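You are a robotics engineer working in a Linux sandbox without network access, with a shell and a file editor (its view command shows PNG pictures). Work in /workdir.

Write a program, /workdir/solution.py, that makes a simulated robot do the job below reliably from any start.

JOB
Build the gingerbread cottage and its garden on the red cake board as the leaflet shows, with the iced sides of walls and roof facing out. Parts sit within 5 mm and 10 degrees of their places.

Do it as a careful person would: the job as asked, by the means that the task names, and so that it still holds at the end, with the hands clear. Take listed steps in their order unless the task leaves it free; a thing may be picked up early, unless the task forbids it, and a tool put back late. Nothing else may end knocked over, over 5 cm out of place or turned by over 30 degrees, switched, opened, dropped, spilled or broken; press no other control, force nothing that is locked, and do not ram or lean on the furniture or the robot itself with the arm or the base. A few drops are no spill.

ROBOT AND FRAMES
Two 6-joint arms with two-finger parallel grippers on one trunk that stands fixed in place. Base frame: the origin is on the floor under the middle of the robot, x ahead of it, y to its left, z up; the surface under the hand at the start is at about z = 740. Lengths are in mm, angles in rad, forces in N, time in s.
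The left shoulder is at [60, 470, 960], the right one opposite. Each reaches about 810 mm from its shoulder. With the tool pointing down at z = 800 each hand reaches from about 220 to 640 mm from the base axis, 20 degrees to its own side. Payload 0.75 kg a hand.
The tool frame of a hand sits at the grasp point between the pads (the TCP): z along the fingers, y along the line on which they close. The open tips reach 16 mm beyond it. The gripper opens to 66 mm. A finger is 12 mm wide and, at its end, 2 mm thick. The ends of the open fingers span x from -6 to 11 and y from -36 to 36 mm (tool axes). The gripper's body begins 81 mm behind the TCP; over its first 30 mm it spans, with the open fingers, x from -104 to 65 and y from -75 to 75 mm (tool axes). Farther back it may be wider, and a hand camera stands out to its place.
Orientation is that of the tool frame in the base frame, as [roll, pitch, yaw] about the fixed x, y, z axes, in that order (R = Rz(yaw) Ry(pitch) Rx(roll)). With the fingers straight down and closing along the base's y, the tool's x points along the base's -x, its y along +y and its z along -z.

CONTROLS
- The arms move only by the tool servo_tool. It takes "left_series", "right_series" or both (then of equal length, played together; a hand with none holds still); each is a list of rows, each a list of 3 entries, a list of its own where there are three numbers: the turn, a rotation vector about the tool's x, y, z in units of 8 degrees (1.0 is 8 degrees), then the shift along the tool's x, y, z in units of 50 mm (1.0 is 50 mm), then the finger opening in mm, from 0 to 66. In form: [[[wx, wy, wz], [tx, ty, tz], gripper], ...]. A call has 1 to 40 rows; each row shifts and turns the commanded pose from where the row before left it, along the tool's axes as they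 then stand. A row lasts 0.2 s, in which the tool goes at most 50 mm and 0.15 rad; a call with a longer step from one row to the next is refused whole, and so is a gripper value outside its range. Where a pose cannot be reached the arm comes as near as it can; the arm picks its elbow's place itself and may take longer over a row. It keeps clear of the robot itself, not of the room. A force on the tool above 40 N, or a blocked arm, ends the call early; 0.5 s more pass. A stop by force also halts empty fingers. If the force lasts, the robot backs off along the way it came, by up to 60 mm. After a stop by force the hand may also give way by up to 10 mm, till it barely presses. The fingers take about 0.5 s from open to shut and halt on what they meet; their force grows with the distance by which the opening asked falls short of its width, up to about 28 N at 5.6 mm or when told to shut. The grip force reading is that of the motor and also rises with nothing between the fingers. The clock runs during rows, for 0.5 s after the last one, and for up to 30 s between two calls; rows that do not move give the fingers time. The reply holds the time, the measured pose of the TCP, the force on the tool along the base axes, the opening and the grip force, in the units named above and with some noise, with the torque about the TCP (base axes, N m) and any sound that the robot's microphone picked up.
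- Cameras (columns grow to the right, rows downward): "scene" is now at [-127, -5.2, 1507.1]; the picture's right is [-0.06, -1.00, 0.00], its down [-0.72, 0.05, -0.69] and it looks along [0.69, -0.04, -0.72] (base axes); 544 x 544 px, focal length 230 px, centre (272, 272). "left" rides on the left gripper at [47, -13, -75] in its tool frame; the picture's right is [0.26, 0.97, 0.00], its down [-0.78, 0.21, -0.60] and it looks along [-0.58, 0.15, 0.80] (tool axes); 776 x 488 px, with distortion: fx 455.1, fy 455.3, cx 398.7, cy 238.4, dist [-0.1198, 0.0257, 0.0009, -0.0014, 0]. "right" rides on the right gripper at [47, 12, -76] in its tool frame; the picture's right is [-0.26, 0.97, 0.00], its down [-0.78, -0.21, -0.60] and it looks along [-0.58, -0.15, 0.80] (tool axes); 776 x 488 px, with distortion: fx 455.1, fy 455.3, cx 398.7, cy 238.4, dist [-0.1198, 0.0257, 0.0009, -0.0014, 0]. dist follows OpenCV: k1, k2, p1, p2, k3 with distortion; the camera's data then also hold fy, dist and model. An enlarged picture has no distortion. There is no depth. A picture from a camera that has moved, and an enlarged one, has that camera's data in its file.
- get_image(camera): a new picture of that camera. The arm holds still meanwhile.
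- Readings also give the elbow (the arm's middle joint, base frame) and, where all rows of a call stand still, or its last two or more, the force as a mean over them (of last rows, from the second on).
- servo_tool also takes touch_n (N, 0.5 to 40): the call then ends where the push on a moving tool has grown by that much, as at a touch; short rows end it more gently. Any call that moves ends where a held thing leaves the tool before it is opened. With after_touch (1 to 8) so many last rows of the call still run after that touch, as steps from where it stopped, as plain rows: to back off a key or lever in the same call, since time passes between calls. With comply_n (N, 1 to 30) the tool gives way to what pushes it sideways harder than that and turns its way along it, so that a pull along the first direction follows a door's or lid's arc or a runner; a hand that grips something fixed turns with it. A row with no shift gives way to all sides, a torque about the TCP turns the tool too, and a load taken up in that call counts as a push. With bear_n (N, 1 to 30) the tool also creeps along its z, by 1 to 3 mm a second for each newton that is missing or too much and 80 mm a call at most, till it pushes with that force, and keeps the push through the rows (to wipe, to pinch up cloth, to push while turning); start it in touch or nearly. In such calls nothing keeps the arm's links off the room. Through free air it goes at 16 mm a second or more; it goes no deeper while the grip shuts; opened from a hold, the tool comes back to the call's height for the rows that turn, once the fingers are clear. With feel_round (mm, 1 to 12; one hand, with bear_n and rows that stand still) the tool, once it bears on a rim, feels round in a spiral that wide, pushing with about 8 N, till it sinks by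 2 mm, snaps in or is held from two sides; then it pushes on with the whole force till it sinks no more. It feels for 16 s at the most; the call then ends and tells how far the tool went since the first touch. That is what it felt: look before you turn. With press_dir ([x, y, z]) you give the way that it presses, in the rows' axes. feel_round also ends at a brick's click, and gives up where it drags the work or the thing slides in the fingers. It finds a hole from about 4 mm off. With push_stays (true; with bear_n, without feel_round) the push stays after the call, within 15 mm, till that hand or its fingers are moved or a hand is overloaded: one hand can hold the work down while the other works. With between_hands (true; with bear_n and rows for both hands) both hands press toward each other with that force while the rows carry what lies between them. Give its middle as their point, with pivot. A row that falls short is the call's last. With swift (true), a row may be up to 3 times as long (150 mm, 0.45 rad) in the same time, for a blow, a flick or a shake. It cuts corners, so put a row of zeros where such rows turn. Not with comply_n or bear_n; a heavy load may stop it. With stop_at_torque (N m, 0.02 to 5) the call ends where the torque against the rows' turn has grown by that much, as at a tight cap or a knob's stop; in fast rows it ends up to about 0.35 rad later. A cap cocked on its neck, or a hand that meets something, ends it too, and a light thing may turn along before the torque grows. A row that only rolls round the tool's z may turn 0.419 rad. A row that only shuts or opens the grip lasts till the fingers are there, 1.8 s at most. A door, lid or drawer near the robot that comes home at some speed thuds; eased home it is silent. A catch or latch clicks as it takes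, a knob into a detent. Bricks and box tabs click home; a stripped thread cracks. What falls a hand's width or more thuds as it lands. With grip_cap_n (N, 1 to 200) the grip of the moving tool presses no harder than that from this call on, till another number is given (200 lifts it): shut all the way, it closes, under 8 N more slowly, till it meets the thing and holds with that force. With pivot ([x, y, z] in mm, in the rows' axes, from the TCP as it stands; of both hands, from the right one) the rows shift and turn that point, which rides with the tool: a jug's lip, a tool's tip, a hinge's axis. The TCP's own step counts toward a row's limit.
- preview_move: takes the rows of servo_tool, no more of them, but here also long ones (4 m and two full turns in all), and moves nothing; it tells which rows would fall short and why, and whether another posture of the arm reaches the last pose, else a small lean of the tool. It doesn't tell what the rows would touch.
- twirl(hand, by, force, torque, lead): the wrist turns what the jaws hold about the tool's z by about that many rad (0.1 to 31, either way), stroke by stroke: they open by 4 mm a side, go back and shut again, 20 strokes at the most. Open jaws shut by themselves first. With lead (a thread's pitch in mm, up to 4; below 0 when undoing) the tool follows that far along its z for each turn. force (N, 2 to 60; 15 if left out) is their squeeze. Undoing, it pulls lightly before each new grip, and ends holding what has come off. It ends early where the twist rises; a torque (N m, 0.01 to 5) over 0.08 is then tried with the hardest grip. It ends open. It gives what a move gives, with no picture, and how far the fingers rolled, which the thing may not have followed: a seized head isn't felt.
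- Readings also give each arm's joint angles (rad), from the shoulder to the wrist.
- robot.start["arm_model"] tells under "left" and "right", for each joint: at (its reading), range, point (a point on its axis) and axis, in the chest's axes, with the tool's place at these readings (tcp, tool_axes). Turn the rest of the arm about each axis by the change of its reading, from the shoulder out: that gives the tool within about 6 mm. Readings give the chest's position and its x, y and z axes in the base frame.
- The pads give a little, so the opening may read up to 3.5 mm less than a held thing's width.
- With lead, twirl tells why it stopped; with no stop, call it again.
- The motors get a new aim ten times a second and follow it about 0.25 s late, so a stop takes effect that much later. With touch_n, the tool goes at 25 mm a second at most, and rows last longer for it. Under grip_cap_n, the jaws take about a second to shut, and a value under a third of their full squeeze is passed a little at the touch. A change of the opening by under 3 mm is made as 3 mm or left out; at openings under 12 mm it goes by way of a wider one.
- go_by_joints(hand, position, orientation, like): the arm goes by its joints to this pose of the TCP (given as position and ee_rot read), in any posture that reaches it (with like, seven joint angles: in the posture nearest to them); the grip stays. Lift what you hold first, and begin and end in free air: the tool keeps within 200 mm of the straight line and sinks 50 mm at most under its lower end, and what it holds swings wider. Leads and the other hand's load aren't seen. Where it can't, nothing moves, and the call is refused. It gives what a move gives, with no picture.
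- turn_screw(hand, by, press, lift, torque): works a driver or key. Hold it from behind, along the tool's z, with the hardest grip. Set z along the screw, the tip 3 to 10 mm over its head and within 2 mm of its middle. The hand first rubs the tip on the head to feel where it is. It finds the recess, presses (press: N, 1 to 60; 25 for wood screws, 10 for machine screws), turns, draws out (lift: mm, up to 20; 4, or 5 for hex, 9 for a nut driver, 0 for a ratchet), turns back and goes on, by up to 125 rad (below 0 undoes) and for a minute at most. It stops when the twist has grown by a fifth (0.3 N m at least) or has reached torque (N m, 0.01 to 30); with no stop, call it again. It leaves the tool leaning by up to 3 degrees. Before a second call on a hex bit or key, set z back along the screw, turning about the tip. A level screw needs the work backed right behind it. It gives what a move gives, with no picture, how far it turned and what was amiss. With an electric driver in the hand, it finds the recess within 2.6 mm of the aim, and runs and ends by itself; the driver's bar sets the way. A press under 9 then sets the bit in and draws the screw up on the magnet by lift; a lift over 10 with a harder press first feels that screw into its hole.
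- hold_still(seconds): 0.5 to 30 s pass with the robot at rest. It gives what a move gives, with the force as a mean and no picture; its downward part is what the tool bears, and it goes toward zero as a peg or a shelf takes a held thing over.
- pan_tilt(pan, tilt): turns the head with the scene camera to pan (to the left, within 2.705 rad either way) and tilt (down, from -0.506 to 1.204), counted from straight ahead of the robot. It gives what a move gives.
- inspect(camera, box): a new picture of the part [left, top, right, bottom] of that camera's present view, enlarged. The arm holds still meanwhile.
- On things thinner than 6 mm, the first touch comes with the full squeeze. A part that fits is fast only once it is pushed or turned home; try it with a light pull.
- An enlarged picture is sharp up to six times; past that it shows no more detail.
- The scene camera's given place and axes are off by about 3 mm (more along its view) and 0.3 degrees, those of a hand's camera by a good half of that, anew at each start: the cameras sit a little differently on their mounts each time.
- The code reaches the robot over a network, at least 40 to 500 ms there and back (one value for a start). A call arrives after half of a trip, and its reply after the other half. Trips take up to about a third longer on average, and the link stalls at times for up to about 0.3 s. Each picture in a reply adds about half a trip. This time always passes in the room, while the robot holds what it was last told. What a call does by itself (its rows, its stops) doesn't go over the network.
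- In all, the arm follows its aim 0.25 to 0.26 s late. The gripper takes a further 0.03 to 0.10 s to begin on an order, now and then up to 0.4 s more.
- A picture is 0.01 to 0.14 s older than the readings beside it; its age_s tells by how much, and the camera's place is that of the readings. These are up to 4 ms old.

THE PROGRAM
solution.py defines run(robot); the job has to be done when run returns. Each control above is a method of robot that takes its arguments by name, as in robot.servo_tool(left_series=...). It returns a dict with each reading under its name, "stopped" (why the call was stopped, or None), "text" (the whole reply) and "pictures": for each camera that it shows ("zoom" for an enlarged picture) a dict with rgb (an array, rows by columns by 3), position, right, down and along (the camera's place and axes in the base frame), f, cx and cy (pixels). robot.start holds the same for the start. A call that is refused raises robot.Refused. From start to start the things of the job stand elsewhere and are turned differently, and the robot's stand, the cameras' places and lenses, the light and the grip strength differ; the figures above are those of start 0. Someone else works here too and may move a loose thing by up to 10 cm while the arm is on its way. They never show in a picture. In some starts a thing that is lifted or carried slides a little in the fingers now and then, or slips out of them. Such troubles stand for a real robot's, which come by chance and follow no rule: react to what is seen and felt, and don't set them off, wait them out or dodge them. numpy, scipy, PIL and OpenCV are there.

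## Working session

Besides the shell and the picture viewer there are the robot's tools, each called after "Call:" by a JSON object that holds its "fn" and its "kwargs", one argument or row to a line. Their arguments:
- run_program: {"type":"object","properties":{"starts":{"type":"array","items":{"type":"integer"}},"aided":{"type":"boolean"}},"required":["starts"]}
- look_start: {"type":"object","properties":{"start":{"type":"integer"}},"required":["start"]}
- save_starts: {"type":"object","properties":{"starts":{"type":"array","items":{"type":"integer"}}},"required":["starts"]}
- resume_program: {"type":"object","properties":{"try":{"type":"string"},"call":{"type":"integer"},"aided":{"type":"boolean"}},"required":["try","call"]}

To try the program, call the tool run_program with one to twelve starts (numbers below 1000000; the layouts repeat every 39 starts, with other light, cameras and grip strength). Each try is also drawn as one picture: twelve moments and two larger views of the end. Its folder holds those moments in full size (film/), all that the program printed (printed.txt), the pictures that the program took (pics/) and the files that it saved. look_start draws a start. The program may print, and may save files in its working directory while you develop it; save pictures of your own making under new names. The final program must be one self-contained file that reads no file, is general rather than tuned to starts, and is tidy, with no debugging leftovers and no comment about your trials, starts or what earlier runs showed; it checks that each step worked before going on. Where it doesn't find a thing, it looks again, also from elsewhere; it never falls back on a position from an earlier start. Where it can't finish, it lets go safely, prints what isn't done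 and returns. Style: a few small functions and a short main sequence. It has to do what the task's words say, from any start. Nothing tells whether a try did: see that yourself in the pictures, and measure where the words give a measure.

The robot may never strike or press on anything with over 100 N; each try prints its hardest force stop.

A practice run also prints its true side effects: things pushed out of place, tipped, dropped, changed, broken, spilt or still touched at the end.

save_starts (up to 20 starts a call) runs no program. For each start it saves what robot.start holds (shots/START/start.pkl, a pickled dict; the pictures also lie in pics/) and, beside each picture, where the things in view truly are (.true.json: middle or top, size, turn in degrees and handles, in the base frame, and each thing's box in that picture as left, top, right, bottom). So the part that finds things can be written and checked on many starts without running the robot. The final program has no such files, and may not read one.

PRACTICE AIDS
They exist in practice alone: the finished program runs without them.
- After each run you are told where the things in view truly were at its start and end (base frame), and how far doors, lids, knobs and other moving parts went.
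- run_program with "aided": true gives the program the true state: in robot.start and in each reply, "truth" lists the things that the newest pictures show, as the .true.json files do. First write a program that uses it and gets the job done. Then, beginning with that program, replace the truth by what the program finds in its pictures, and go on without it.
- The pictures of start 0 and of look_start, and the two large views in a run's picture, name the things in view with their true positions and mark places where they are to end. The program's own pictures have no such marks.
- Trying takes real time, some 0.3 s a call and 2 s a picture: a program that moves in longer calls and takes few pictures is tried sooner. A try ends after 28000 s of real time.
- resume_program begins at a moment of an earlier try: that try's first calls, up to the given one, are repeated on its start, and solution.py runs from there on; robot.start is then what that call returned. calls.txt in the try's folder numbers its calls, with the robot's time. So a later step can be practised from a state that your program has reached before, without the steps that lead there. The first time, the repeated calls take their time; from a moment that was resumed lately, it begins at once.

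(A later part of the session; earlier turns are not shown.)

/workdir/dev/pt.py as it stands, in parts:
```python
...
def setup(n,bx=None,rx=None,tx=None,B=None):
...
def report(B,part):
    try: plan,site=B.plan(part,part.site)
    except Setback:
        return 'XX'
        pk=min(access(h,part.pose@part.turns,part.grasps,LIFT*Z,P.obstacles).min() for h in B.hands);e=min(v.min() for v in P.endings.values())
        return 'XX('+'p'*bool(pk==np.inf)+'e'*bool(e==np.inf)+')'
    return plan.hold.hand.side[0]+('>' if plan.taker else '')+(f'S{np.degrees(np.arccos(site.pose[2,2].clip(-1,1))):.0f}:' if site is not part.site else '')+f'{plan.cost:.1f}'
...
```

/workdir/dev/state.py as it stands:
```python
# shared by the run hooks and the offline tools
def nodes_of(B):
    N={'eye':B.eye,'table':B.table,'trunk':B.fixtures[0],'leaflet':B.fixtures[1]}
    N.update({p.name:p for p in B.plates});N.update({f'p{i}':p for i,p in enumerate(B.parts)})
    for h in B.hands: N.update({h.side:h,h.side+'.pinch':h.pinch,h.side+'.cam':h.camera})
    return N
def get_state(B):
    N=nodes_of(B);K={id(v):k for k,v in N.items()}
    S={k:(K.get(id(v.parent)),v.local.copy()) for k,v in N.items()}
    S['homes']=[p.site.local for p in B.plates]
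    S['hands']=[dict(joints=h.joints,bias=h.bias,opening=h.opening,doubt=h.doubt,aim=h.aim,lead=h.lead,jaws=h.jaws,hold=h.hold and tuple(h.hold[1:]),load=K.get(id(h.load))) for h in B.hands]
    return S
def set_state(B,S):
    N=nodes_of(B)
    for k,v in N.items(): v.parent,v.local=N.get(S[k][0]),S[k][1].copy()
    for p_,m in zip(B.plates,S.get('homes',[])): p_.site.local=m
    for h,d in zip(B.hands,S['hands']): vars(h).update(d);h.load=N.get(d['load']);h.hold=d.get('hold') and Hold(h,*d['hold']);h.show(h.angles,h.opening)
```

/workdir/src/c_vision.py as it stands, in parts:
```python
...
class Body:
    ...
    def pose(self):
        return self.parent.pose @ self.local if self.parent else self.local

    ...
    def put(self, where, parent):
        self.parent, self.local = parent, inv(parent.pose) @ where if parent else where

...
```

```bash
cd /workdir; cat src/d_hand.py src/a_geometry.py; cat dev/pt5.py; nproc; free -g
```

```text
# ---------------------------------------------------------------- hands

LOWEST = np.array([-2.9, -1.7, 0.52, -2.9, 0.25, -2.9])
HIGHEST = np.array([2.9, 1.18, 2.95, 2.9, 2.08, 2.9])
AT_EASE = np.array([0.3, 0.15, 0.45, 0.3, 0.45, 0.3])
SCATTER = np.array([1.6, 2.5, 3.5, 2, 2.5, 2.3]) / 1000
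BIAS_SIGMA = np.array([0.5, 0.6, 0.6, 1.2, 1.2, 1.2])
PAD = np.array([3, 0, 12])
GRIP_FORCE, SHARED_GRIP_FORCE, WIDE_OPEN = 18, 13, 66


def pose_reading(reply, side):
    return pose(Rotation.from_euler('xyz', reply[side + '_ee_rot']).as_matrix(), reply[side + '_position'])


def joint_readings(reply, side):
    """An arm's joint angles, refined by the steadier reading of its tool's position."""
    joints = np.delete(reply[side + '_joint angles'], 2)
    here, *beside = tool_pose(side, joints + np.eye(7, 6, -1) / 1000)[:, :3, 3]
    return joints + np.linalg.pinv((beside - here).T) @ (reply[side + '_position'] - here) / 1000


class Hand(Body):
    """An arm's tool. Its true joint angles are the readings plus a bias that is found by sight."""

    def __init__(self, robot, side):
        super().__init__(side, palm_shape(side), sharp=False)
        self.robot, self.side, self.other = robot, side, None
        self.load, self.hold = None, None
        self.bias, self.doubt = np.zeros(6), 3.0
        self.fingers = [Body('finger', shape, self, sharp=not root)
                        for sign in (1, -1) for root, shape in enumerate(finger_shapes(sign))]
        self.limbs = [Body('limb', Shape(box(-25, x, -25, 25, -20, 320, DARK), 12), sharp=False) for x in (80, 25)]
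        self.pinch = Body('pinch', None, self, shift(*PAD))
        mount = inv(pose_reading(robot.start, side)) @ camera_pose(robot.start['pictures'][side])
        self.camera = Camera(robot, side, self, mount)
        self.read(robot.start)
        self.aim, self.lead, self.jaws = self.joints, np.zeros(6), WIDE_OPEN

    def read(self, reply):
        self.joints, self.opening = joint_readings(reply, self.side), reply[self.side + '_opening']
        self.show(self.angles, self.opening)

    @property
    def angles(self):
        return self.joints + self.bias

    def show(self, angles, opening):
        """Sets the model of the arm to these true angles and this opening."""
        self.limbs[0].local, self.limbs[1].local, self.local = links(self.side, angles)
        for finger, sign in zip(self.fingers, (1, 1, -1, -1)):
            finger.local = shift(y=sign * opening / 2)

    def level_load(self):
        """A flat part can only slide and swivel between the pads."""
        x, _, z, at = self.pinch.local[:3].T * (1, 0, 1)
        self.pinch.local = frame(z, x, at)

    def pieces(self):
        return [self] + self.fingers + self.limbs

    def twists(self):
        steps = inv(self.local) @ tool_pose(self.side, self.angles + np.eye(6) * np.radians(0.01))
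        return 100 * np.hstack([steps[:, :3, 3], rotation_vector(steps)])

    def nudge(self, step):
        self.bias = self.bias + np.radians(step)
        self.show(self.angles, self.opening)

    @cached_property
    def feelers(self):
        """Points on the shut gripper, densest at its tips, and the side to which each opens."""
        finger = np.vstack([body.shape.cloud for body in self.fingers[:2]])
        finger = np.vstack([thinned(finger[finger[:, 2] > -12], 4), thinned(finger[finger[:, 2] <= -12], 10)])
        groups = [finger, finger * (1, -1, 1), thinned(self.shape.cloud, 18), thinned(self.shape.edges[:, 0], 8)]
        points, sides = np.vstack(groups), np.repeat([Y, -Y, 0 * Y, 0 * Y], [len(group) for group in groups], 0)
        order = np.argsort(-points[:, 2])
        return points[order], sides[order]

    def hull(self, tools, openings, share=slice(None)):
        """The gripper's points at these tool poses, from the tips back, and the margin that each has to keep."""
        points, sides = self.feelers[0][share], self.feelers[1][share]
        return apply(tools, points + np.multiply.outer(openings, sides) / 2), 0.08 * norm(points - PAD, axis=1)

    def angles_for(self, tools):
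        angles = joints_for(self.side, tools)
        if np.isnan(angles).any():
            raise Setback(f'too far for the {self.side} arm')
        return angles

    def strain(self, tools):
        """How hard each tool pose is on the joints; infinite where the arm can't take it."""
        joints = joints_for(self.side, tools) - self.bias
        slack = np.minimum(joints - LOWEST, HIGHEST - joints) / AT_EASE
        return np.where((slack > 0).all(-1), ((1 - slack).clip(0) ** 2).sum(-1), np.inf)

    def play(self, aims):
        """Commands these joint angles, one a row."""
        poses = tool_pose(self.side, np.array([self.aim, *aims]))
        steps = inv(poses[:-1]) @ poses[1:]
        rows = [[spin.tolist(), move.tolist(), float(self.jaws)]
                for spin, move in zip(rotation_vector(steps) / np.radians(8), steps[:, :3, 3] / 50)]
        self.aim, force = aims[-1], GRIP_FORCE if self.jaws or self.other.jaws else SHARED_GRIP_FORCE
        for first in range(0, len(rows), 40):
            reply = self.robot.servo_tool(**{self.side + '_series': rows[first:first + 40]}, grip_cap_n=force)
            self.read(reply)
            self.other.read(reply)
            if reply['stopped'] or 'out of reach' in reply['text']:
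                self.aim, self.lead = self.joints, np.zeros(6)
                raise Setback(reply['stopped']) if reply['stopped'] else Shortfall(f'the {self.side} arm fell short')

    @property
    def sag(self):
        """How far the aim is ahead of the joints, beyond their friction."""
        return self.aim - self.joints - self.lead

    def pressing(self, sag):
        """How far the aim lies beyond what the tool touches, given the sag that the arm had in free air."""
        return gap(tool_pose(self.side, self.joints + self.sag - sag), tool_pose(self.side, self.joints))[0]

    def unwind(self, sag):
        """Stops pressing: takes the aim back to the sag that the arm had in free air."""
        self.play(np.linspace(self.aim, self.joints + self.lead + sag, 4)[1:])

    def follow(self, path, pace):
        """Goes along true joint angles at pace mm a row. Each joint's aim leads it by the play of its friction."""
        aims = [self.aim]
        for step in np.diff([self.angles, *path], axis=0):
            reach = norm((apply(tool_pose(self.side, aims[-1]), -HAND * Z) - SHOULDER[self.side])[:2])
            lead = np.array([4.2, max(0.026 * reach, 8), 5.8, 2, 1, 5]) / 1000
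            lead = (self.lead * (step != 0) + 10 * step).clip(-lead, lead)
            aims.append(aims[-1] + step + lead - self.lead)
            self.lead = lead
        poses = tool_pose(self.side, np.array(aims))
        distances, degrees = gap(poses[:-1], poses[1:])
        progress = np.cumsum([0, *np.maximum(distances, 6 * degrees) / pace])
        self.doubt = max(self.doubt, min(self.doubt + progress[-1] * pace / 250, 1))
        count = int(progress[-1] + min(progress[-1], 3)) + 1
        speeds = np.minimum(np.minimum(np.arange(count) + 1, count - np.arange(count)), 3)
        rows = np.cumsum([*speeds, 0]) / speeds.sum() * progress[-1]
        self.play(np.column_stack([np.interp(rows, progress, joint) for joint in np.transpose(aims)]))

    def steer(self, target, pace=10):
        """Goes straight to a true tool pose."""
        distance, degrees = gap(self.pose, target)
        path = self.angles_for(straight(self.pose, target, int(distance / 8 + degrees / 2) + 2))
        if abs(np.diff(path, axis=0)).max() > 0.5:
            raise Setback(f'the {self.side} arm has no straight way')
        self.follow(path[1:], pace)

    def home_in(self, target, points=PAD[None], lax=0 * Z):
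        """Brings these points of the tool exactly to a pose, less so along the lax direction.

        The last millimetres are made with as few joints as will do, since each adds its scatter.
        """
        if gap(self.pose, target)[0] > 6:
            self.steer(target)
        choices, before = np.array(list(itertools.product((0, 1), repeat=6))), 120
        for _ in range(4):
            tools = tool_pose(self.side, self.angles + np.eye(7, 6, -1) * SCATTER)
            offsets = (apply(tools, points) - apply(target, points)) @ (np.eye(3) - 0.7 * np.outer(lax, lax))
            error, *beside = np.hstack([offsets.reshape(7, -1) / len(points) ** 0.5, 30 * rotation_vector(inv(target) @ tools)])
            rates = (beside - error) * choices[..., None]
            steps = -np.linalg.solve(rates @ rates.swapaxes(1, 2) + 0.003 * np.eye(6), (rates @ error)[..., None])
            left = ((error + (steps * rates).sum(1)) ** 2).sum(1) + (rates ** 2).sum((1, 2))
            if left.min() > left[0] - 0.25 or left[0] > max(0.6 * before, 5):
                break
            before = left[0]
            self.follow([self.angles + steps[left.argmin(), :, 0] * SCATTER], 12)

    def grip(self, opening):
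        """Opens or shuts the fingers. A hand that already holds the part eases its grip first."""
        if opening != self.jaws:
            self.jaws = opening
            if not opening and self.other.load:
                self.other.play([self.other.aim] * 2)
            self.play([self.aim] * (2 if opening else 6))
"""Builds the gingerbread cottage and its garden on the cake board.

The program keeps a model of every thing on the table and fits it to the camera pictures.
Each part is picked, passed between the hands where needed, steered over its place by sight,
eased in and checked. Lengths are in mm, poses are 4 x 4 matrices.
"""
import itertools
from collections import namedtuple
from contextlib import contextmanager, suppress
from functools import cache, cached_property, partial

import cv2
import numpy as np
from numpy.linalg import inv, norm
from scipy.spatial import cKDTree
from scipy.spatial.transform import Rotation

TABLE = 740.0
PLATE = 12.0
SLOPE = 40.0
X, Y, Z = np.eye(3)
RANDOM = np.random.default_rng(1)


class Setback(Exception):
    """A step didn't work, so it has to be looked at and tried again."""


class Shortfall(Setback):
    """An arm didn't get all the way."""


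# ---------------------------------------------------------------- poses

def pose(rotation=np.eye(3), position=(0, 0, 0)):
    matrix = np.zeros((np.shape(rotation)[:-2] or np.shape(position)[:-1]) + (4, 4))
    matrix[..., :3, :3], matrix[..., :3, 3], matrix[..., 3, 3] = rotation, position, 1
    return matrix


def shift(x=0.0, y=0.0, z=0.0):
    return pose(position=(x, y, z))


def turn(axis, degrees):
    return pose(Rotation.from_rotvec(np.multiply.outer(np.radians(degrees), axis)).as_matrix())


def apply(matrix, points):
    offset = matrix[:3, 3] if matrix.ndim == 2 else matrix[:, None, :3, 3]
    return np.asarray(points, float) @ matrix[..., :3, :3].swapaxes(-1, -2) + offset


def unit(vectors):
    return vectors / (norm(vectors, axis=-1, keepdims=True) + 1e-12)


def rotation_vector(matrix):
    return Rotation.from_matrix(matrix[..., :3, :3]).as_rotvec()


def gap(a, b):
    """Distance in mm and angle in degrees between two poses."""
    cosine = ((a * b)[..., :3, :3].sum((-1, -2)) - 1) / 2
    return norm((a - b)[..., :3, 3], axis=-1), np.degrees(np.arccos(cosine.clip(-1, 1)))


def frame(z, x, position=(0, 0, 0)):
    """The pose with this z axis whose x axis is nearest to x."""
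    z = unit(np.asarray(z, float))
    x = unit(x - z * (z * x).sum(-1, keepdims=True))
    return pose(np.stack([x, np.cross(z, x), z], -1), position)


def straight(a, b, count):
    """Poses along the straight way from a to b."""
    step, shares = inv(a) @ b, np.linspace(0, 1, count)[:, None]
    return a @ pose(Rotation.from_rotvec(shares * rotation_vector(step)).as_matrix(), shares * step[:3, 3])


def thinned(points, spacing):
    """One of the points from each cell of a grid."""
    return points[np.unique(np.round(points / spacing), axis=0, return_index=True)[1]]


# ---------------------------------------------------------------- arm kinematics

SHOULDER = {'left': np.array([60, 470, 960.0]), 'right': np.array([60, -470, 960.0])}
MIRROR = {'left': np.array([-1, 1, 1, -1, 1, -1]), 'right': np.ones(6)}
UPPER_ARM, FOREARM, HAND = np.array([59.55, 0, 300]), 300.0, 199.8


def spin(axis, angle):
    """Rotation matrices about axis number 0, 1 or 2."""
    i, j = (axis + 1) % 3, (axis + 2) % 3
    matrix = np.zeros(np.shape(angle) + (3, 3))
    matrix[..., axis, axis] = 1
    matrix[..., i, i] = matrix[..., j, j] = np.cos(angle)
    matrix[..., j, i], matrix[..., i, j] = np.sin(angle), -np.sin(angle)
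    return matrix


def links(side, joints):
    """Poses of the upper arm, the forearm and the tool."""
    q = (joints * MIRROR[side]).T
    upper = pose(spin(2, q[0]) @ spin(1, q[1]), SHOULDER[side])
    fore = upper @ pose(spin(1, q[2]) @ spin(2, q[3]), UPPER_ARM)
    return upper, fore, fore @ pose(spin(1, q[4]) @ spin(2, q[5]), FOREARM * Z) @ shift(z=HAND)


def tool_pose(side, joints):
    return links(side, joints)[2]


def joints_for(side, tool):
    """Joint angles for a tool pose or an array of them; NaN where the arm is too short."""
    wrist = tool[..., :3, 3] - HAND * tool[..., :3, 2] - SHOULDER[side]
    upper, crook = norm(UPPER_ARM), np.arctan2(UPPER_ARM[0], UPPER_ARM[2])
    cosine = ((wrist ** 2).sum(-1) - upper ** 2 - FOREARM ** 2) / (2 * upper * FOREARM)
    bend = np.arccos(np.where(abs(cosine) <= 1, cosine, np.nan))
    waist = np.arctan2(wrist[..., 1], wrist[..., 0])
    lean = (np.arctan2(norm(wrist[..., :2], axis=-1), wrist[..., 2]) - crook
            - np.arctan2(FOREARM * np.sin(bend), upper + FOREARM * np.cos(bend)))
    rest = (spin(2, waist) @ spin(1, lean + bend + crook)).swapaxes(-1, -2) @ tool[..., :3, :3]
    hand = [np.arctan2(rest[..., 1, 2], rest[..., 0, 2]), np.arccos(rest[..., 2, 2].clip(-1, 1)),
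            np.arctan2(rest[..., 2, 1], -rest[..., 2, 0])]
    return np.stack([waist, lean, bend + crook] + hand, -1) * MIRROR[side]
# planner on the garden with the board at a given x
from pt import *
for n in eval(sys.argv[1]):
    t0=time.time();B=setup(n,float(sys.argv[2]),None,None);o=[]
    for i,part in enumerate(B.parts):
        if i>=8 and part.parent: o.append(part.name.split()[0][:4]+':'+report(B,part))
        part.put(part.site.pose,B.board)
    print(n,B.board.pose[:2,3],' '.join(o),f'{time.time()-t0:.0f}s',flush=True)
2
               total        used        free      shared  buff/cache   available
Mem:               3           0           3           0           0           3
Swap:              0           0           0
```

```bash
cd /workdir; cat dev/hooks.py; cat dev/build.py; cat dev/sub.py; ls dev
```

```text
# ================================================================ DEV HOOKS
import pickle as _pk, time as _tm, traceback as _tb, os as _os, functools as _ft
cv2.setNumThreads(1)
np.set_printoptions(precision=1,suppress=True,linewidth=250)
_D=dict(n=0,t=0,B=None,truth=None,log=None,pk=None)
def _say(*a):
    print(f"[{_D['n']} {_D['t']:.0f}s]",*a,file=_D['log'],flush=True)
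def _rec(**k): _pk.dump(dict(k,n=_D['n'],t=_D['t']),_D['pk']);_D['pk'].flush()
class _Robot:
    def __init__(s,r): s.r=r;s.start=r.start;s.Refused=r.Refused
    def __getattr__(s,name):
        def call(**k):
            r=getattr(s.r,name)(**k);_D['n']+=1;_D['t']=r.get('t',_D['t'])
            if r.get('truth'): _D['truth']=r['truth']
            for p_ in r['pictures'].values(): p_['n']=_D['n']
            odd=[l for l in r['text'].split('\n') if any(w in l for w in('heard','stopped','reach','body'))]
            if odd: _say('!!',odd)
            if name!='inspect': _rec(kind='call',name=name,r={a:b for a,b in r.items() if a not in('pictures','text','truth')},aims=[h.aim for h in _D['B'].hands] if _D['B'] else None,ways=[h.lead for h in _D['B'].hands] if _D['B'] else None,side=[a[0] for a in k if 'series' in a])
            return r
        return call
def _wrap(owner,name,around):
    f=owner[name] if isinstance(owner,dict) else getattr(owner,name)
    g=_ft.wraps(f)(lambda *a,**k: around(f,*a,**k))
    owner.__setitem__(name,g) if isinstance(owner,dict) else setattr(owner,name,g)
def _init(f,s,*a): f(s,*a);_D['B']=s
_wrap(Bench,'__init__',_init)
def _view(f,s,camera,picture): f(s,camera,picture);s.n=picture.get('n')
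_wrap(View,'__init__',_view)
def _dev(a,b):
    d=inv(a)@b;return np.r_[b[:3,3]-a[:3,3],np.degrees(a[:3,:3]@rotation_vector(d))]
def _fit(f,views,bodies,sought,subject,steady={}):
    B=_D['B'];pre=get_state(B);K={id(v):k for k,v in nodes_of(B).items()};p0={n:n.pose for n in sought};t=_tm.process_time();s0=subject.pose@shift(*subject.shape.middle)
    fit=f(views,bodies,sought,subject,steady)
    tr=''
    if _D['truth'] and subject in B.parts and subject.parent:
        c=min(_D['truth'],key=lambda t:norm(np.array(t['centre'])-subject.centre));tr=f"est-true {subject.centre-c['centre']} tilt {c['tilt']}"
    _rec(kind='fit',pre=pre,post=get_state(B),views=[(K[id(v.camera)],v.n) for v in views],sought={K[id(n)]:s for n,s in sought.items()},steady={K[id(n)]:s for n,s in steady.items()},subject=K.get(id(subject)),truth=_D['truth'],support=fit.support(subject))
    _say(f"   fit {subject.name} sup {fit.support(subject):.2f} agr",' '.join(f'{fit.agreement(v):.2f}' for v in views),f"w{fit.sigmas[0]/list(sought.values())[0][0] if sought else 0:.0f} cpu {_tm.process_time()-t:.1f}",'moved',_dev(s0,subject.pose@shift(*subject.shape.middle)),
         ' '.join(f'{K[id(n)]} {_dev(p0[n],n.pose) if n in B.hands else _dev(pre[K[id(n)]][1],n.local)}' for n in sought if n is not subject),tr)
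    return fit
_wrap(globals(),'careful_fit',_fit)
def _fp(f,s,plate):
    r=f(s,plate);_say(f'plate {plate.name} at {plate.pose[:2,3]} off home {_dev(plate.site.pose,plate.pose)}');return r
_wrap(Bench,'find_plate',_fp)
def _steer(f,s,target,*a,**k):
    d=_dev(s.pose,target);n=_D['n'];f(s,target,*a,**k);_say(f'   steer {s.side} {d} left {_dev(target,s.pose)} calls {_D["n"]-n}')
_wrap(Hand,'steer',_steer)
def _home(f,s,target,points=PAD[None],*a):
    n=_D['n'];f(s,target,points,*a);m=shift(*points.mean(0));_say(f'   home {s.side} left {_dev(target@m,s.pose@m)} calls {_D["n"]-n}')
_wrap(Hand,'home_in',_home)
def _travel(f,s,hand,tool,*a):
    n=_D['n'];t=_tm.process_time();f(s,hand,tool,*a)
    if n!=_D['n']: _say(f'   travel {hand.side} to {tool[:3,3]} z {np.round(tool[:3,2]*10)} left {_dev(tool,hand.pose)} q {np.round(hand.joints*10)} bias {np.degrees(hand.bias)} cpu {_tm.process_time()-t:.1f}')
_wrap(Bench,'travel',_travel)
def _plan(f,s,part,site,*a):
    t=_tm.process_time();plan,to=f(s,part,site,*a)
    if a: _say('relaxed',a);return plan,to
    _say(f"plan {part.name} {plan.hold.hand.side} cost {plan.cost:.1f} pad {apply(plan.hold.tool,PAD)} w {plan.hold.width}",f'-> pad {apply(plan.taker.tool,PAD)}' if plan.taker else '',f'STOPOVER {to.pose[:3,3]} {to.pose[:3,2]}'*(to is not site),f'cpu {_tm.process_time()-t:.1f}');return plan,to
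_wrap(Bench,'plan',_plan)
def _grip(f,s,o):
    n=_D['n'];f(s,o)
    if n!=_D['n'] and o==0: _say(f'   shut {s.side} {s.opening}')
_wrap(Hand,'grip',_grip)
def _misfit(f,*a): r=f(*a);_say(f'      misfit h {r[0].mean():.1f} max {r[0].max():.1f} aside {r[1]:.1f}');return r
_wrap(globals(),'misfit',_misfit)
def _named(f,*a,**k):
    _say(f.__name__,*[x.name for x in a if isinstance(x,Body)])
    try: return f(*a,**k)
    except Setback as e: _say('SETBACK',f.__name__,e);raise
for _n in('pick_up','hand_over','ease_in','let_go','drag','set_down'):
    if _n in globals(): _wrap(globals(),_n,_named)
def _advance(f,*a,**k):
    try: return f(*a,**k)
    except Setback as e: _say('SETBACK',e);raise
_wrap(globals(),'advance',_advance)
def _install(f,B,part,*a):
    i=B.parts.index(part)
    if ONLY is not None and i not in ONLY: return True
    t=_D['t'];r=f(B,part,*a);m=shift(*part.shape.middle);_say('=====' if _D['t']>t else '-----',i,part.name,f"{_D['t']-t:.0f}s",_dev(min(part.site.pose@part.turns,key=lambda a:gap(a,part.pose)[1])@m,part.pose@m));return r
_wrap(globals(),'install',_install)
_wrap(Bench,'find',_advance)
def _snaps(f,s,body,hands):
    _D['views']=f(s,body,hands);_D['pre']=get_state(s);return _D['views']
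_wrap(Bench,'snaps',_snaps)
def _identify(f,s,part,spot):
    t=_tm.process_time();former=(part.parent is not None,part.pose);r=f(s,part,spot);K={id(v):k for k,v in nodes_of(s).items()};tr=''
    if _D['truth']:
        c=min(_D['truth'],key=lambda t:norm(np.array(t['centre'])-part.centre));tr=f"est-true {part.centre-c['centre']} tilt {c['tilt']} {c['name']}"
    _rec(kind='fit',what='identify',spot=spot,former=former,pre=_D['pre'],post=get_state(s),views=[(K[id(v.camera)],v.n) for v in _D['views']],subject=K[id(part)],truth=_D['truth'],support=0,ok=r)
    _say(f'identify {part.name} {r} at {part.centre} tilt {np.degrees(np.arccos(part.pose[2,2])):.0f} on',part.parent and part.parent.name,f'cpu {_tm.process_time()-t:.1f}',tr);return r
_wrap(Bench,'identify',_identify)
_run=run
def run(robot):
    _D['log']=open('dev.log','w');_D['pk']=open('dev.pkl','wb');_pk.dump(robot.start,open('start.pkl','wb'))
    try: (globals().get('experiment') or _run)(_Robot(robot))
    except Exception: _say(_tb.format_exc());print(_tb.format_exc()[-700:])
    _say('END cpu',_tm.process_time());_rec(kind='end',post=get_state(_D['B']))
# build.py dev [ONLY] [extra file] | final
import sys,re;sys.path.insert(0,'/workdir/dev')
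from lib import *
s=source()
s=re.sub(r"\bp\('(\w+)', (-?[\d.]+)\)",lambda m:'%g'%round(PARAMS.get(m[1],float(m[2])),1),s)
if sys.argv[1]=='dev':
    s="import os\nfor _k in('OMP_NUM_THREADS','OPENBLAS_NUM_THREADS'): os.environ[_k]='1'\n"+s+f"\nONLY={sys.argv[2] if len(sys.argv)>2 else None}\n"+open('/workdir/dev/state.py').read()+open('/workdir/dev/hooks.py').read()+''.join(open(f).read() for f in sys.argv[3:])
open('/workdir/solution.py','w').write(s);compile(s,'solution.py','exec');print(len(s.split('\n')),'lines')
def sub(f,a,b):
    import glob
    f=glob.glob('/workdir/src/'+f+'*.py')[0];s=open(f).read();assert s.count(a)==1,(f,s.count(a),a);open(f,'w').write(s.replace(a,b))
def between(f,a,b,new):
    import glob
    f=glob.glob('/workdir/src/'+f+'*.py')[0];s=open(f).read();assert s.count(a)==1,(f,a);i=s.index(a);j=s.index(b,i) if b else len(s);open(f,'w').write(s[:i]+new+s[j:])
ba.py
ba2.py
base.py
bench.py
bench2.py
build.py
crop.py
descents.py
e1.py
e2.py
e3.py
e4.py
e5.py
ends.py
f1.py
fake.py
forces.py
g1.py
g2.py
g3.py
g4.py
hooks.py
idt.py
jr.py
k2.py
kin.py
layouts.pkl
layouts.py
lg.sh
lib.py
mont.py
montage.py
multi.py
params.json
press.py
pt.py
pt2.py
pt3.py
pt4.py
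pt5.py
pts.py
rec.py
rel.py
seg.sh
seq.py
state.py
sub.py
tilts.py
tip.py
vt.py
x1.py
x2.py
x3.py
x4.py
```

```bash
cd /workdir/dev; cat pt.py; for x in 470 480 490; do echo X $x; python pt5.py "[0,25]" $x; done
```

```text
import sys;sys.path.insert(0,'/workdir/dev')
from lib import *
np.set_printoptions(precision=2,suppress=True,linewidth=200)
use(globals(),'abcdefg')
class R:
    Refused=KeyError
    def __init__(s,n): s.start=pickle.load(open(f'/workdir/shots/{n}/start.pkl','rb'))
LAY=pickle.load(open('/workdir/dev/layouts.pkl','rb'))
def setup(n,bx=None,rx=None,tx=None,B=None):
    B=B or Bench(R(n));L=LAY[n];b=L['board'].copy();b[:2,3]=np.round((b[:2,3]-[35,15])/50)*50+[35,15]
    B.fixtures[1].local=b.copy();r=L['rack'].copy();t=L['tray'].copy()
    if bx: b[0,3]=min(b[0,3],bx)
    if rx: r[0,3]=min(r[0,3],rx)
    if tx: t[0,3]=min(t[0,3],tx)
    for p_,m in zip(B.plates,(b,r,t)): p_.put(m,B.table);p_.site.local=m
    def place(part,t):
        part.put(shift(*t['centre'])@turn(Z,t['yaw'])@turn(Y,t['tilt'])@shift(*-part.shape.middle),B.table)
    lol=[t for t in L['truth'] if 'lolli' in t['name']];gum=[t for t in L['truth'] if 'gum' in t['name']]
    for part,t in zip([p_ for p_ in B.parts if 'lolli' in p_.name],lol): place(part,t)
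    for part,t in zip([p_ for p_ in B.parts if 'gum' in p_.name],gum): place(part,t)
    return B
def report(B,part):
    try: plan,site=B.plan(part,part.site)
    except Setback:
        return 'XX'
        pk=min(access(h,part.pose@part.turns,part.grasps,LIFT*Z,P.obstacles).min() for h in B.hands);e=min(v.min() for v in P.endings.values())
        return 'XX('+'p'*bool(pk==np.inf)+'e'*bool(e==np.inf)+')'
    return plan.hold.hand.side[0]+('>' if plan.taker else '')+(f'S{np.degrees(np.arccos(site.pose[2,2].clip(-1,1))):.0f}:' if site is not part.site else '')+f'{plan.cost:.1f}'
if __name__=='__main__':
    lim=eval(sys.argv[2])
    for n in eval(sys.argv[1]):
        t0=time.time();B=setup(n,*lim);o=[]
        for part in B.parts:
            if part.parent: o.append(part.name.split()[0][:4]+':'+report(B,part))
            part.put(part.site.pose,B.board)
        print(n,B.board.pose[:2,3],' '.join(o),f'{time.time()-t0:.0f}s',flush=True)
X 470
0 [470. -85.] tree:rS0:3.4 tree:r>6.4 tree:r1.8 loll:r0.9 loll:rS81:1.0 fenc:r1.2 fenc:r1.2 purp:r0.7 purp:r0.7 42s
25 [ 470. -135.] tree:XX tree:r3.1 tree:r1.2 loll:r1.1 loll:r1.8 fenc:r1.2 fenc:r1.2 purp:rS92:3.7 49s
X 480
0 [480. -85.] tree:r>7.8 tree:r>6.2 tree:r1.8 loll:r0.9 loll:rS81:1.0 fenc:r1.2 fenc:r1.2 purp:r0.7 purp:r0.7 39s
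25 [ 480. -135.] tree:XX tree:r3.4 tree:r1.2 loll:r1.1 loll:r1.8 fenc:r1.2 fenc:r1.2 purp:rS92:3.7 47s
X 490
0 [490. -85.] tree:r>8.3 tree:r>6.1 tree:r1.8 loll:r0.9 loll:rS81:1.0 fenc:r1.2 fenc:r1.2 purp:r0.7 purp:r0.7 43s
25 [ 490. -135.] tree:XX tree:r3.8 tree:r1.2 loll:r1.1 loll:r1.8 fenc:r1.2 fenc:r1.2 purp:rS92:3.7 47s
```

```bash
cd /workdir; sed -n 1,298p src/b_shapes.py | grep -n -E "PLACE|TRAY_|RACK_|HOUSE|PEAK" | head -40; ls start0/pics; ls runs | tail -15
```

```text
166:PEAK = p('eave', 56) + 65 * np.tan(np.radians(SLOPE))
178:    tab = apply(shift(0, PEAK) @ turn(Z, -SLOPE), level(tab, 0))[:, :2]
180:    outline = mirrored(doorway + slot(0, p('gslot', 34)) + [(65, 0), (65, p('eave', 56)), *tab, (0, PEAK)])
240:HOUSE = shift(p('house', 45))
241:DOOR_PLACE = shift(p('doorx', -22), p('doory', -18.5))
242:TREE_PLACES = [shift(x, y) @ ACROSS for x, y in ((p('tx0', 88), p('ty', 110)), (p('tx1', 18), p('ty', 110)), (p('tx0', 88), -p('ty', 110)))]
243:LOLLIPOP_PLACES = [shift(p('lx', -46), y) for y in (p('ly', 95), -p('ly', 95))]
244:FENCE_PLACES = [shift(p('fx', -102), y) @ ACROSS for y in (p('fy', 98), -p('fy', 98))]
245:RING_PLACES = [shift(x, y) for x in (p('rx0', -62), p('rx1', -105)) for y in (p('ry', 30), -p('ry', 30))]
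246:RACK_SLOTS = [shift(54 * k - 135, -20) @ ACROSS for k in range(6)]
247:RACK_DEPTHS = np.repeat([p('h0', 12), p('h1', 22), p('h2', 14)], 2)
248:RACK_DOOR, RACK_CHIMNEY = shift(-110, 90), shift(-35, 90) @ ACROSS
249:TRAY_TREES = [shift(p('ttx', 70), y) @ ACROSS for y in (75, 0, -75)]
250:TRAY_FENCES = [shift(p('ttx', 70) - 130, y) @ ACROSS for y in (50, -50)]
251:TRAY_CONES = [shift(p('tcx', 0), y) for y in (p('tcy', 50), p('tcy2', -30))]
252:TRAY_RINGS = [shift(p('trx', -125), y * p('try', 25) + p('try0', 0)) for y in (-3, -1, 1, 3)]
261:    return Shape(slab(p('bl', 250), p('bw', 280), 1.5, RED) + spread([HOUSE @ shift(y=45), HOUSE @ shift(y=-45)], rails)
262:                 + moved(DOOR_PLACE, socket(24, p('door_h', 12))) + spread(TREE_PLACES, socket(2 * p('trw', 9.5), p('tree_h', 12)))
263:                 + spread(FENCE_PLACES, socket(54, p('fence_h', 12)))
264:                 + spread(LOLLIPOP_PLACES, collar(p('c0', 9.7), p('c1', 7.8), p('c2', 3.3), p('c2', 3.3), p('c_h', 16), 15))
265:                 + spread(RING_PLACES, collar(p('r0', 13.5), p('r1', 13), p('r2', 10.3), p('r3', 10), p('r_h', 6), 2)))
269:    holders = [face for place, depth in zip(RACK_SLOTS, RACK_DEPTHS) for face in moved(place, socket(130, depth))]
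270:    return Shape(moved(shift(p('rox', 0), p('roy', 0)), slab(p('rl', 318), p('rw', 228), 10, WHITE)) + holders + moved(RACK_DOOR, socket(24, p('h3', 12)))
271:                 + moved(RACK_CHIMNEY, socket(30, p('h4', 5), 24)))
275:    return Shape(moved(shift(0, p('toy0', 0)), slab(p('tl', 290), p('tw', 225), 10, WHITE)) + spread(TRAY_TREES, socket(2 * p('trw', 9.5), p('h5', 12)))
276:                 + spread(TRAY_FENCES, socket(54, p('h6', 12)))
277:                 + spread(TRAY_CONES, collar(p('tc0', 8), p('tc1', 6.5), 3.3, 3.3, p('tc_h', 16), 15))
278:                 + spread(TRAY_RINGS, collar(p('tr_0', 12.5), p('tr_0', 12.5), p('tr_1', 10), p('tr_1', 10), p('tr_h', 3), 2)))
000_left.json
000_left.png
000_right.json
000_right.png
000_scene.json
000_scene.png
019_start34
019_start7
019_start9
020_start0
020_start10
020_start16
020_start21
020_start24
020_start25
020_start26
020_start29
020_start3
020_start34
020_start5
020_start7
```

```bash
cd /workdir; for d in runs/020_*; do echo $d $(stat -c %y $d/printed.txt | cut -c12-19) $(tail -1 $d/dev.log | cut -c1-80); done; grep -n -A14 "def drag" tmp/src020/g_skills.py; grep -n -A22 "^def build" tmp/src020/g_skills.py
```

```text
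runs/020_start0 03:37:11 [1600 2503s] END cpu 335.672808755
runs/020_start10 03:37:36 [1681 2252s] END cpu 460.394144167
runs/020_start16 03:32:06 [1605 2123s] END cpu 339.901330531
runs/020_start21 03:11:49 [927 1463s] END cpu 266.371758009
runs/020_start24 03:49:02 [1729 3010s] END cpu 401.221000281
runs/020_start25 03:46:19 [1542 2244s] END cpu 787.592181021
runs/020_start26 03:40:10 [1519 2210s] END cpu 603.019690163
runs/020_start29 04:28:55 [2220 3926s] END cpu 677.727146219
runs/020_start3 03:29:21 [1369 2155s] END cpu 382.292691599
runs/020_start34 03:59:12 [1962 3062s] END cpu 591.629885909
runs/020_start5 04:08:41 [1961 3509s] END cpu 622.389419348
runs/020_start7 03:32:24 [1653 2234s] END cpu 311.494275236
215:def drag(bench, plate, goal, lift):
216-    """Slides a plate by a handle, and bears its front up by the lift meanwhile."""
217-    hold = bench.handle(plate, goal)
218-    hand = hold.hand
219-    bench.park(hand.other)
220-    close_on(bench, plate, hold)
221-    start, sag, end = hand.pose, hand.sag, goal @ inv(plate.pose) @ hand.pose
222-    try:
223-        for tool in [start] * 3 * bool(lift) + list(straight(start, end, int(gap(start, end)[0] / 25) + 3)[1:]):
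224-            hand.steer(shift(z=lift) @ tool, pace=6)
225-        hand.steer(end, pace=6)
226-        hand.unwind(sag)
227-    finally:
228-        plate.local = shift(*(hand.pose - start)[:2, 3]) @ plate.local
229-        let_go(hand)
257:def build(bench):
258-    """Follows the leaflet. The board and the rack are drawn near for the work and put back before its end."""
259-    def install_all(parts):
260-        for part in parts:
261-            install(bench, part, part.site)
262-
263-    for part in bench.parts:
264-        with retrying(bench):
265-            bench.find(part)
266-    draw_near(bench, bench.board)
267-    install_all(bench.parts[:2])
268-    draw_near(bench, bench.rack)
269-    install_all(bench.parts[2:-2])
270-    slide(bench, bench.rack, bench.rack.site.pose, lift=RACK_FEET)
271-    slide(bench, bench.board, bench.board.site.pose)
272-    install_all(bench.parts[-2:])
273-    with retrying(bench):
274-        bench.park(*bench.hands)
275-    install_all(part for part in bench.parts if not any(part in other.site.bearers for other in bench.parts))
276-
277-
278-def finish(bench):
279-    """Empties and parks the hands, and tells what isn't done."""
```

```bash
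cd /workdir/dev; for x in 440 450 460; do echo X $x; python - <<EOF
from pt import *
for n in [0,25,6,11]:
    t0=time.time();B=setup(n,$x,None,None);o=[]
    for i,part in enumerate(B.parts[:10]):
        if i>=8 and part.parent: o.append(part.name.split()[0][:4]+':'+report(B,part))
        part.put(part.site.pose,B.board)
    print(n,B.board.pose[:2,3],' '.join(o),f'{time.time()-t0:.0f}s',flush=True)
EOF
done
```

```text
X 440
0 [440. -85.] tree:r>6.6 tree:r4.4 4s
25 [ 440. -135.] tree:r>5.4 tree:r2.7 4s
6 [ 440. -135.] tree:r>5.1 tree:r2.7 4s
11 [ 435. -135.] tree:r>4.9 tree:r2.7 4s
X 450
0 [450. -85.] tree:r>7.1 tree:r>6.3 6s
25 [ 450. -135.] tree:r>5.7 tree:r2.7 4s
6 [ 450. -135.] tree:r>5.4 tree:r2.7 4s
11 [ 435. -135.] tree:r>4.8 tree:r2.7 4s
X 460
0 [460. -85.] tree:rS0:3.4 tree:r>5.5 7s
25 [ 460. -135.] tree:r>6.3 tree:r2.9 4s
6 [ 460. -135.] tree:r>5.7 tree:r2.9 4s
11 [ 435. -135.] tree:r>4.8 tree:r2.7 4s
```

```bash
cd /workdir; for s in 10 34 25 0; do echo "== $s"; grep -n -E "drag board" runs/020_start$s/dev.log; done; awk '/drag board/{c++} c>=2' runs/020_start10/dev.log | grep -E "steer|plate|shut|!!|let_go" | head -30 | cut -c1-170; cat dev/rec.py; cat dev/tilts.py
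```

```text
== 10
56:[58 138s] drag board
75:[79 178s] drag board
1099:[1413 1912s] drag board
== 34
340:[394 712s] drag board
359:[420 764s] drag board
1357:[1758 2754s] drag board
== 25
56:[58 142s] drag board
1103:[1389 2064s] drag board
== 0
106:[125 262s] drag board
1096:[1436 2266s] drag board
[83 189s]    steer left [  0.2  -0.7 -33.9  -1.    0.6  -0.8] left [-1.8 -2.  -2.8  0.2  0.2 -0.5] calls 1
[87 194s]    steer left [ -0.2   0.4 -22.8  -0.5   0.2   0.3] left [-0.6  0.1  0.4  0.4  0.  -0.2] calls 1
[90 197s]    shut left 44.0
[91 200s]    steer left [-18.7  -0.2   0.    0.    0.   -0.4] left [ 9.7  4.7  0.5 -0.3 -0.8  0.4] calls 1
[92 202s]    steer left [-28.4  -4.9  -0.5   0.3   0.8  -0.8] left [ 7.5  5.3  1.2  0.  -0.3  1.1] calls 1
[93 204s]    steer left [-26.2  -5.5  -1.2  -0.    0.3  -1.5] left [ 1.7  2.4  1.9  0.1 -0.2  0.9] calls 1
[94 207s]    steer left [-20.4  -2.6  -1.9  -0.1   0.2  -1.4] left [ 5.   1.6  3.  -0.1 -0.3  0.7] calls 1
[95 209s]    steer left [-23.7  -1.8  -3.    0.1   0.3  -1.1] left [ 3.2 -0.7  2.5 -0.5 -0.4 -0.3] calls 1
[96 211s]    steer left [-3.2  0.7 -2.5  0.5  0.4  0.3] left [ 0.9 -0.4  2.3 -0.2 -0.3 -0.4] calls 1
[97 212s] let_go left
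[99 216s]    steer left [-0.2  0.  55.  -0.   0.   0. ] left [-0.  -0.   1.6 -0.4 -0.3  0.2] calls 1
[101 224s] plate board at [440.4  69.5] off home [-151.5   -1.    -0.    -0.     0.    -0.4]
[107 237s]    steer left [ -1.5   8.7 -32.9  -0.2   1.5  -0.5] left [ 0.1 -3.6 -3.2  0.1  0.2 -0.7] calls 1
[111 241s]    steer left [  0.1   5.3 -21.   -0.1   0.2   0.2] left [ 0.9 -1.  -0.7 -0.  -0.2 -0.1] calls 1
[116 246s]    shut left 4.2
[117 248s]    steer left [ 0.  0. 45. -0.  0.  0.] left [-0.6 -0.8 -0.7 -0.1  0.4 -0.1] calls 1
[125 266s]    steer left [ -0.3  -4.3 -16.8  -0.8   0.   -0.6] left [-0.2 -1.5 -0.4 -0.1  0.2 -0.4] calls 1
[142 279s]    steer left [ -0.4   1.6 -14.8  -1.2  -0.1   0.3] left [ 0.6  0.1  0.8 -0.2 -0.1  0.1] calls 1
[145 279s] let_go left
[147 284s]    steer left [-14.4   0.7  53.1   0.   -0.   -0. ] left [ 1.3  0.8  1.   0.2 -0.2 -0.1] calls 1
[158 310s]    steer left [  0.4  -4.6 -29.8  -0.1  -1.3   0.8] left [-0.5  1.9 -0.4 -0.2  0.4  0.5] calls 1
[162 313s]    steer left [  0.5  -5.6 -21.5   0.5  -0.9  -0.1] left [ 0.2 -0.2 -0.8  0.1  0.1 -0.2] calls 1
[165 316s]    shut left 4.5
[166 319s]    steer left [ 0.  0. 45. -0. -0. -0.] left [ 1.2  0.2 -0.1  0.2  0.3  0.1] calls 1
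[175 340s]    steer left [ -4.3  -2.6 -19.9  -0.4   0.4  -0.7] left [-1.4  0.1 -0.4 -0.   0.   0.2] calls 1
[180 344s]    steer left [ 0.4  0.4 -6.1 -0.6 -0.  -0.2] left [-0.8 -1.   1.1  0.3 -0.2 -0.4] calls 1
[185 348s]    steer left [  0.6   0.8 -15.2  -0.4   0.4  -0. ] left [ 0.7 -0.4  1.2 -0.1  0.1  0.4] calls 1
[188 348s] let_go left
[190 354s]    steer left [-14.6   0.7  53.    0.   -0.   -0. ] left [ 0.7  1.6  1.7 -0.1 -0.1  0. ] calls 1
[197 368s] plate rack at [583.6 355.5] off home [-0.  -0.1 -0.  -0.   0.1 -0. ]
# offline access to a run's records
import sys;sys.path.insert(0,'/workdir/dev')
from lib import *
use(globals(),'abcdefgh');exec(open('/workdir/dev/state.py').read())
np.set_printoptions(precision=1,suppress=True,linewidth=220)
def folder(run): return sorted(glob.glob(f"/workdir/runs/{run}*"))[0]
def records(run):
    out=[];f=open(folder(run)+'/dev.pkl','rb')
    while True:
        try: out.append(pickle.load(f))
        except Exception: return out
class Run:
    Refused=KeyError
    def __init__(s,run):
        s.dir=folder(run);s.start=pickle.load(open(s.dir+'/start.pkl','rb'));s.B=Bench(s);s.N=nodes_of(s.B);s.recs=records(run);s.fits=[r for r in s.recs if r['kind']=='fit']
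        s.pic=dict(zip([int(l.split()[0]) for l in open(s.dir+'/calls.txt') if 'inspect' in l],sorted((f[:-4] for f in glob.glob(s.dir+'/pics/*_zoom.png')),key=lambda f:int(f.split('/')[-1].split('_')[0]))))
    def fit(s,n): return [r for r in s.fits if r['n']>=n][0]
    def views(s,r): return [View(s.N[c],load(s.pic[n])) for c,n in r['views']]
    def refit(s,r):
        set_state(s.B,r['pre']);V=s.views(r);return V,careful_fit(V,s.B.bodies(),{s.N[k]:v for k,v in r['sought'].items()},s.N[r['subject']],{s.N[k]:v for k,v in r['steady'].items()})
def dev(a,b):
    d=inv(a)@b;return np.r_[b[:3,3]-a[:3,3],np.degrees(a[:3,:3]@rotation_vector(d))]
if __name__=='__main__':
    # rec.py RUN pre|post|raw|refit cols scale n...
    R=Run(sys.argv[1]);ims=[];labs=[];sc=float(sys.argv[4])
    for a in sys.argv[5:]:
        n,_,sel=a.partition(':');r=R.fit(int(n))
        if sys.argv[2]=='refit': V,f=R.refit(r);print(n,f.support(R.N[r['subject']]),[round(f.agreement(v),2) for v in V])
        else: set_state(R.B,r['pre' if sys.argv[2]=='pre' else 'post']);V=R.views(r)
        for i,(v,(c,k)) in enumerate(zip(V,r['views'])):
            if sel and str(i) not in sel: continue
            im=v.rgb[...,::-1].copy() if sys.argv[2]=='raw' else overlay(v,R.B.bodies())
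            ims.append(cv2.resize(im,None,fx=sc,fy=sc,interpolation=cv2.INTER_AREA));labs.append(f'{k} {c}')
    montage(ims,int(sys.argv[3]),'/workdir/tmp/a.png',labs)
# when do things change their tilt? tilts.py RUN name
import sys,pickle,numpy as np
def recs(d):
    f=open(d+'/dev.pkl','rb')
    while True:
        try: yield pickle.load(f)
        except EOFError: return
last=None
for r in recs(sys.argv[1]):
    if r.get('truth'):
        s=[(np.round(t['centre']).astype(int).tolist(),t['tilt']) for t in r['truth'] if sys.argv[2] in t['name']]
        key=[t for _,t in s]
        if len(s)>=int(sys.argv[3]) and (last is None or len(key)!=len(last) or max(abs(np.array(key)-last))>=2): print(r['n'],int(r['t']),s);last=key
```

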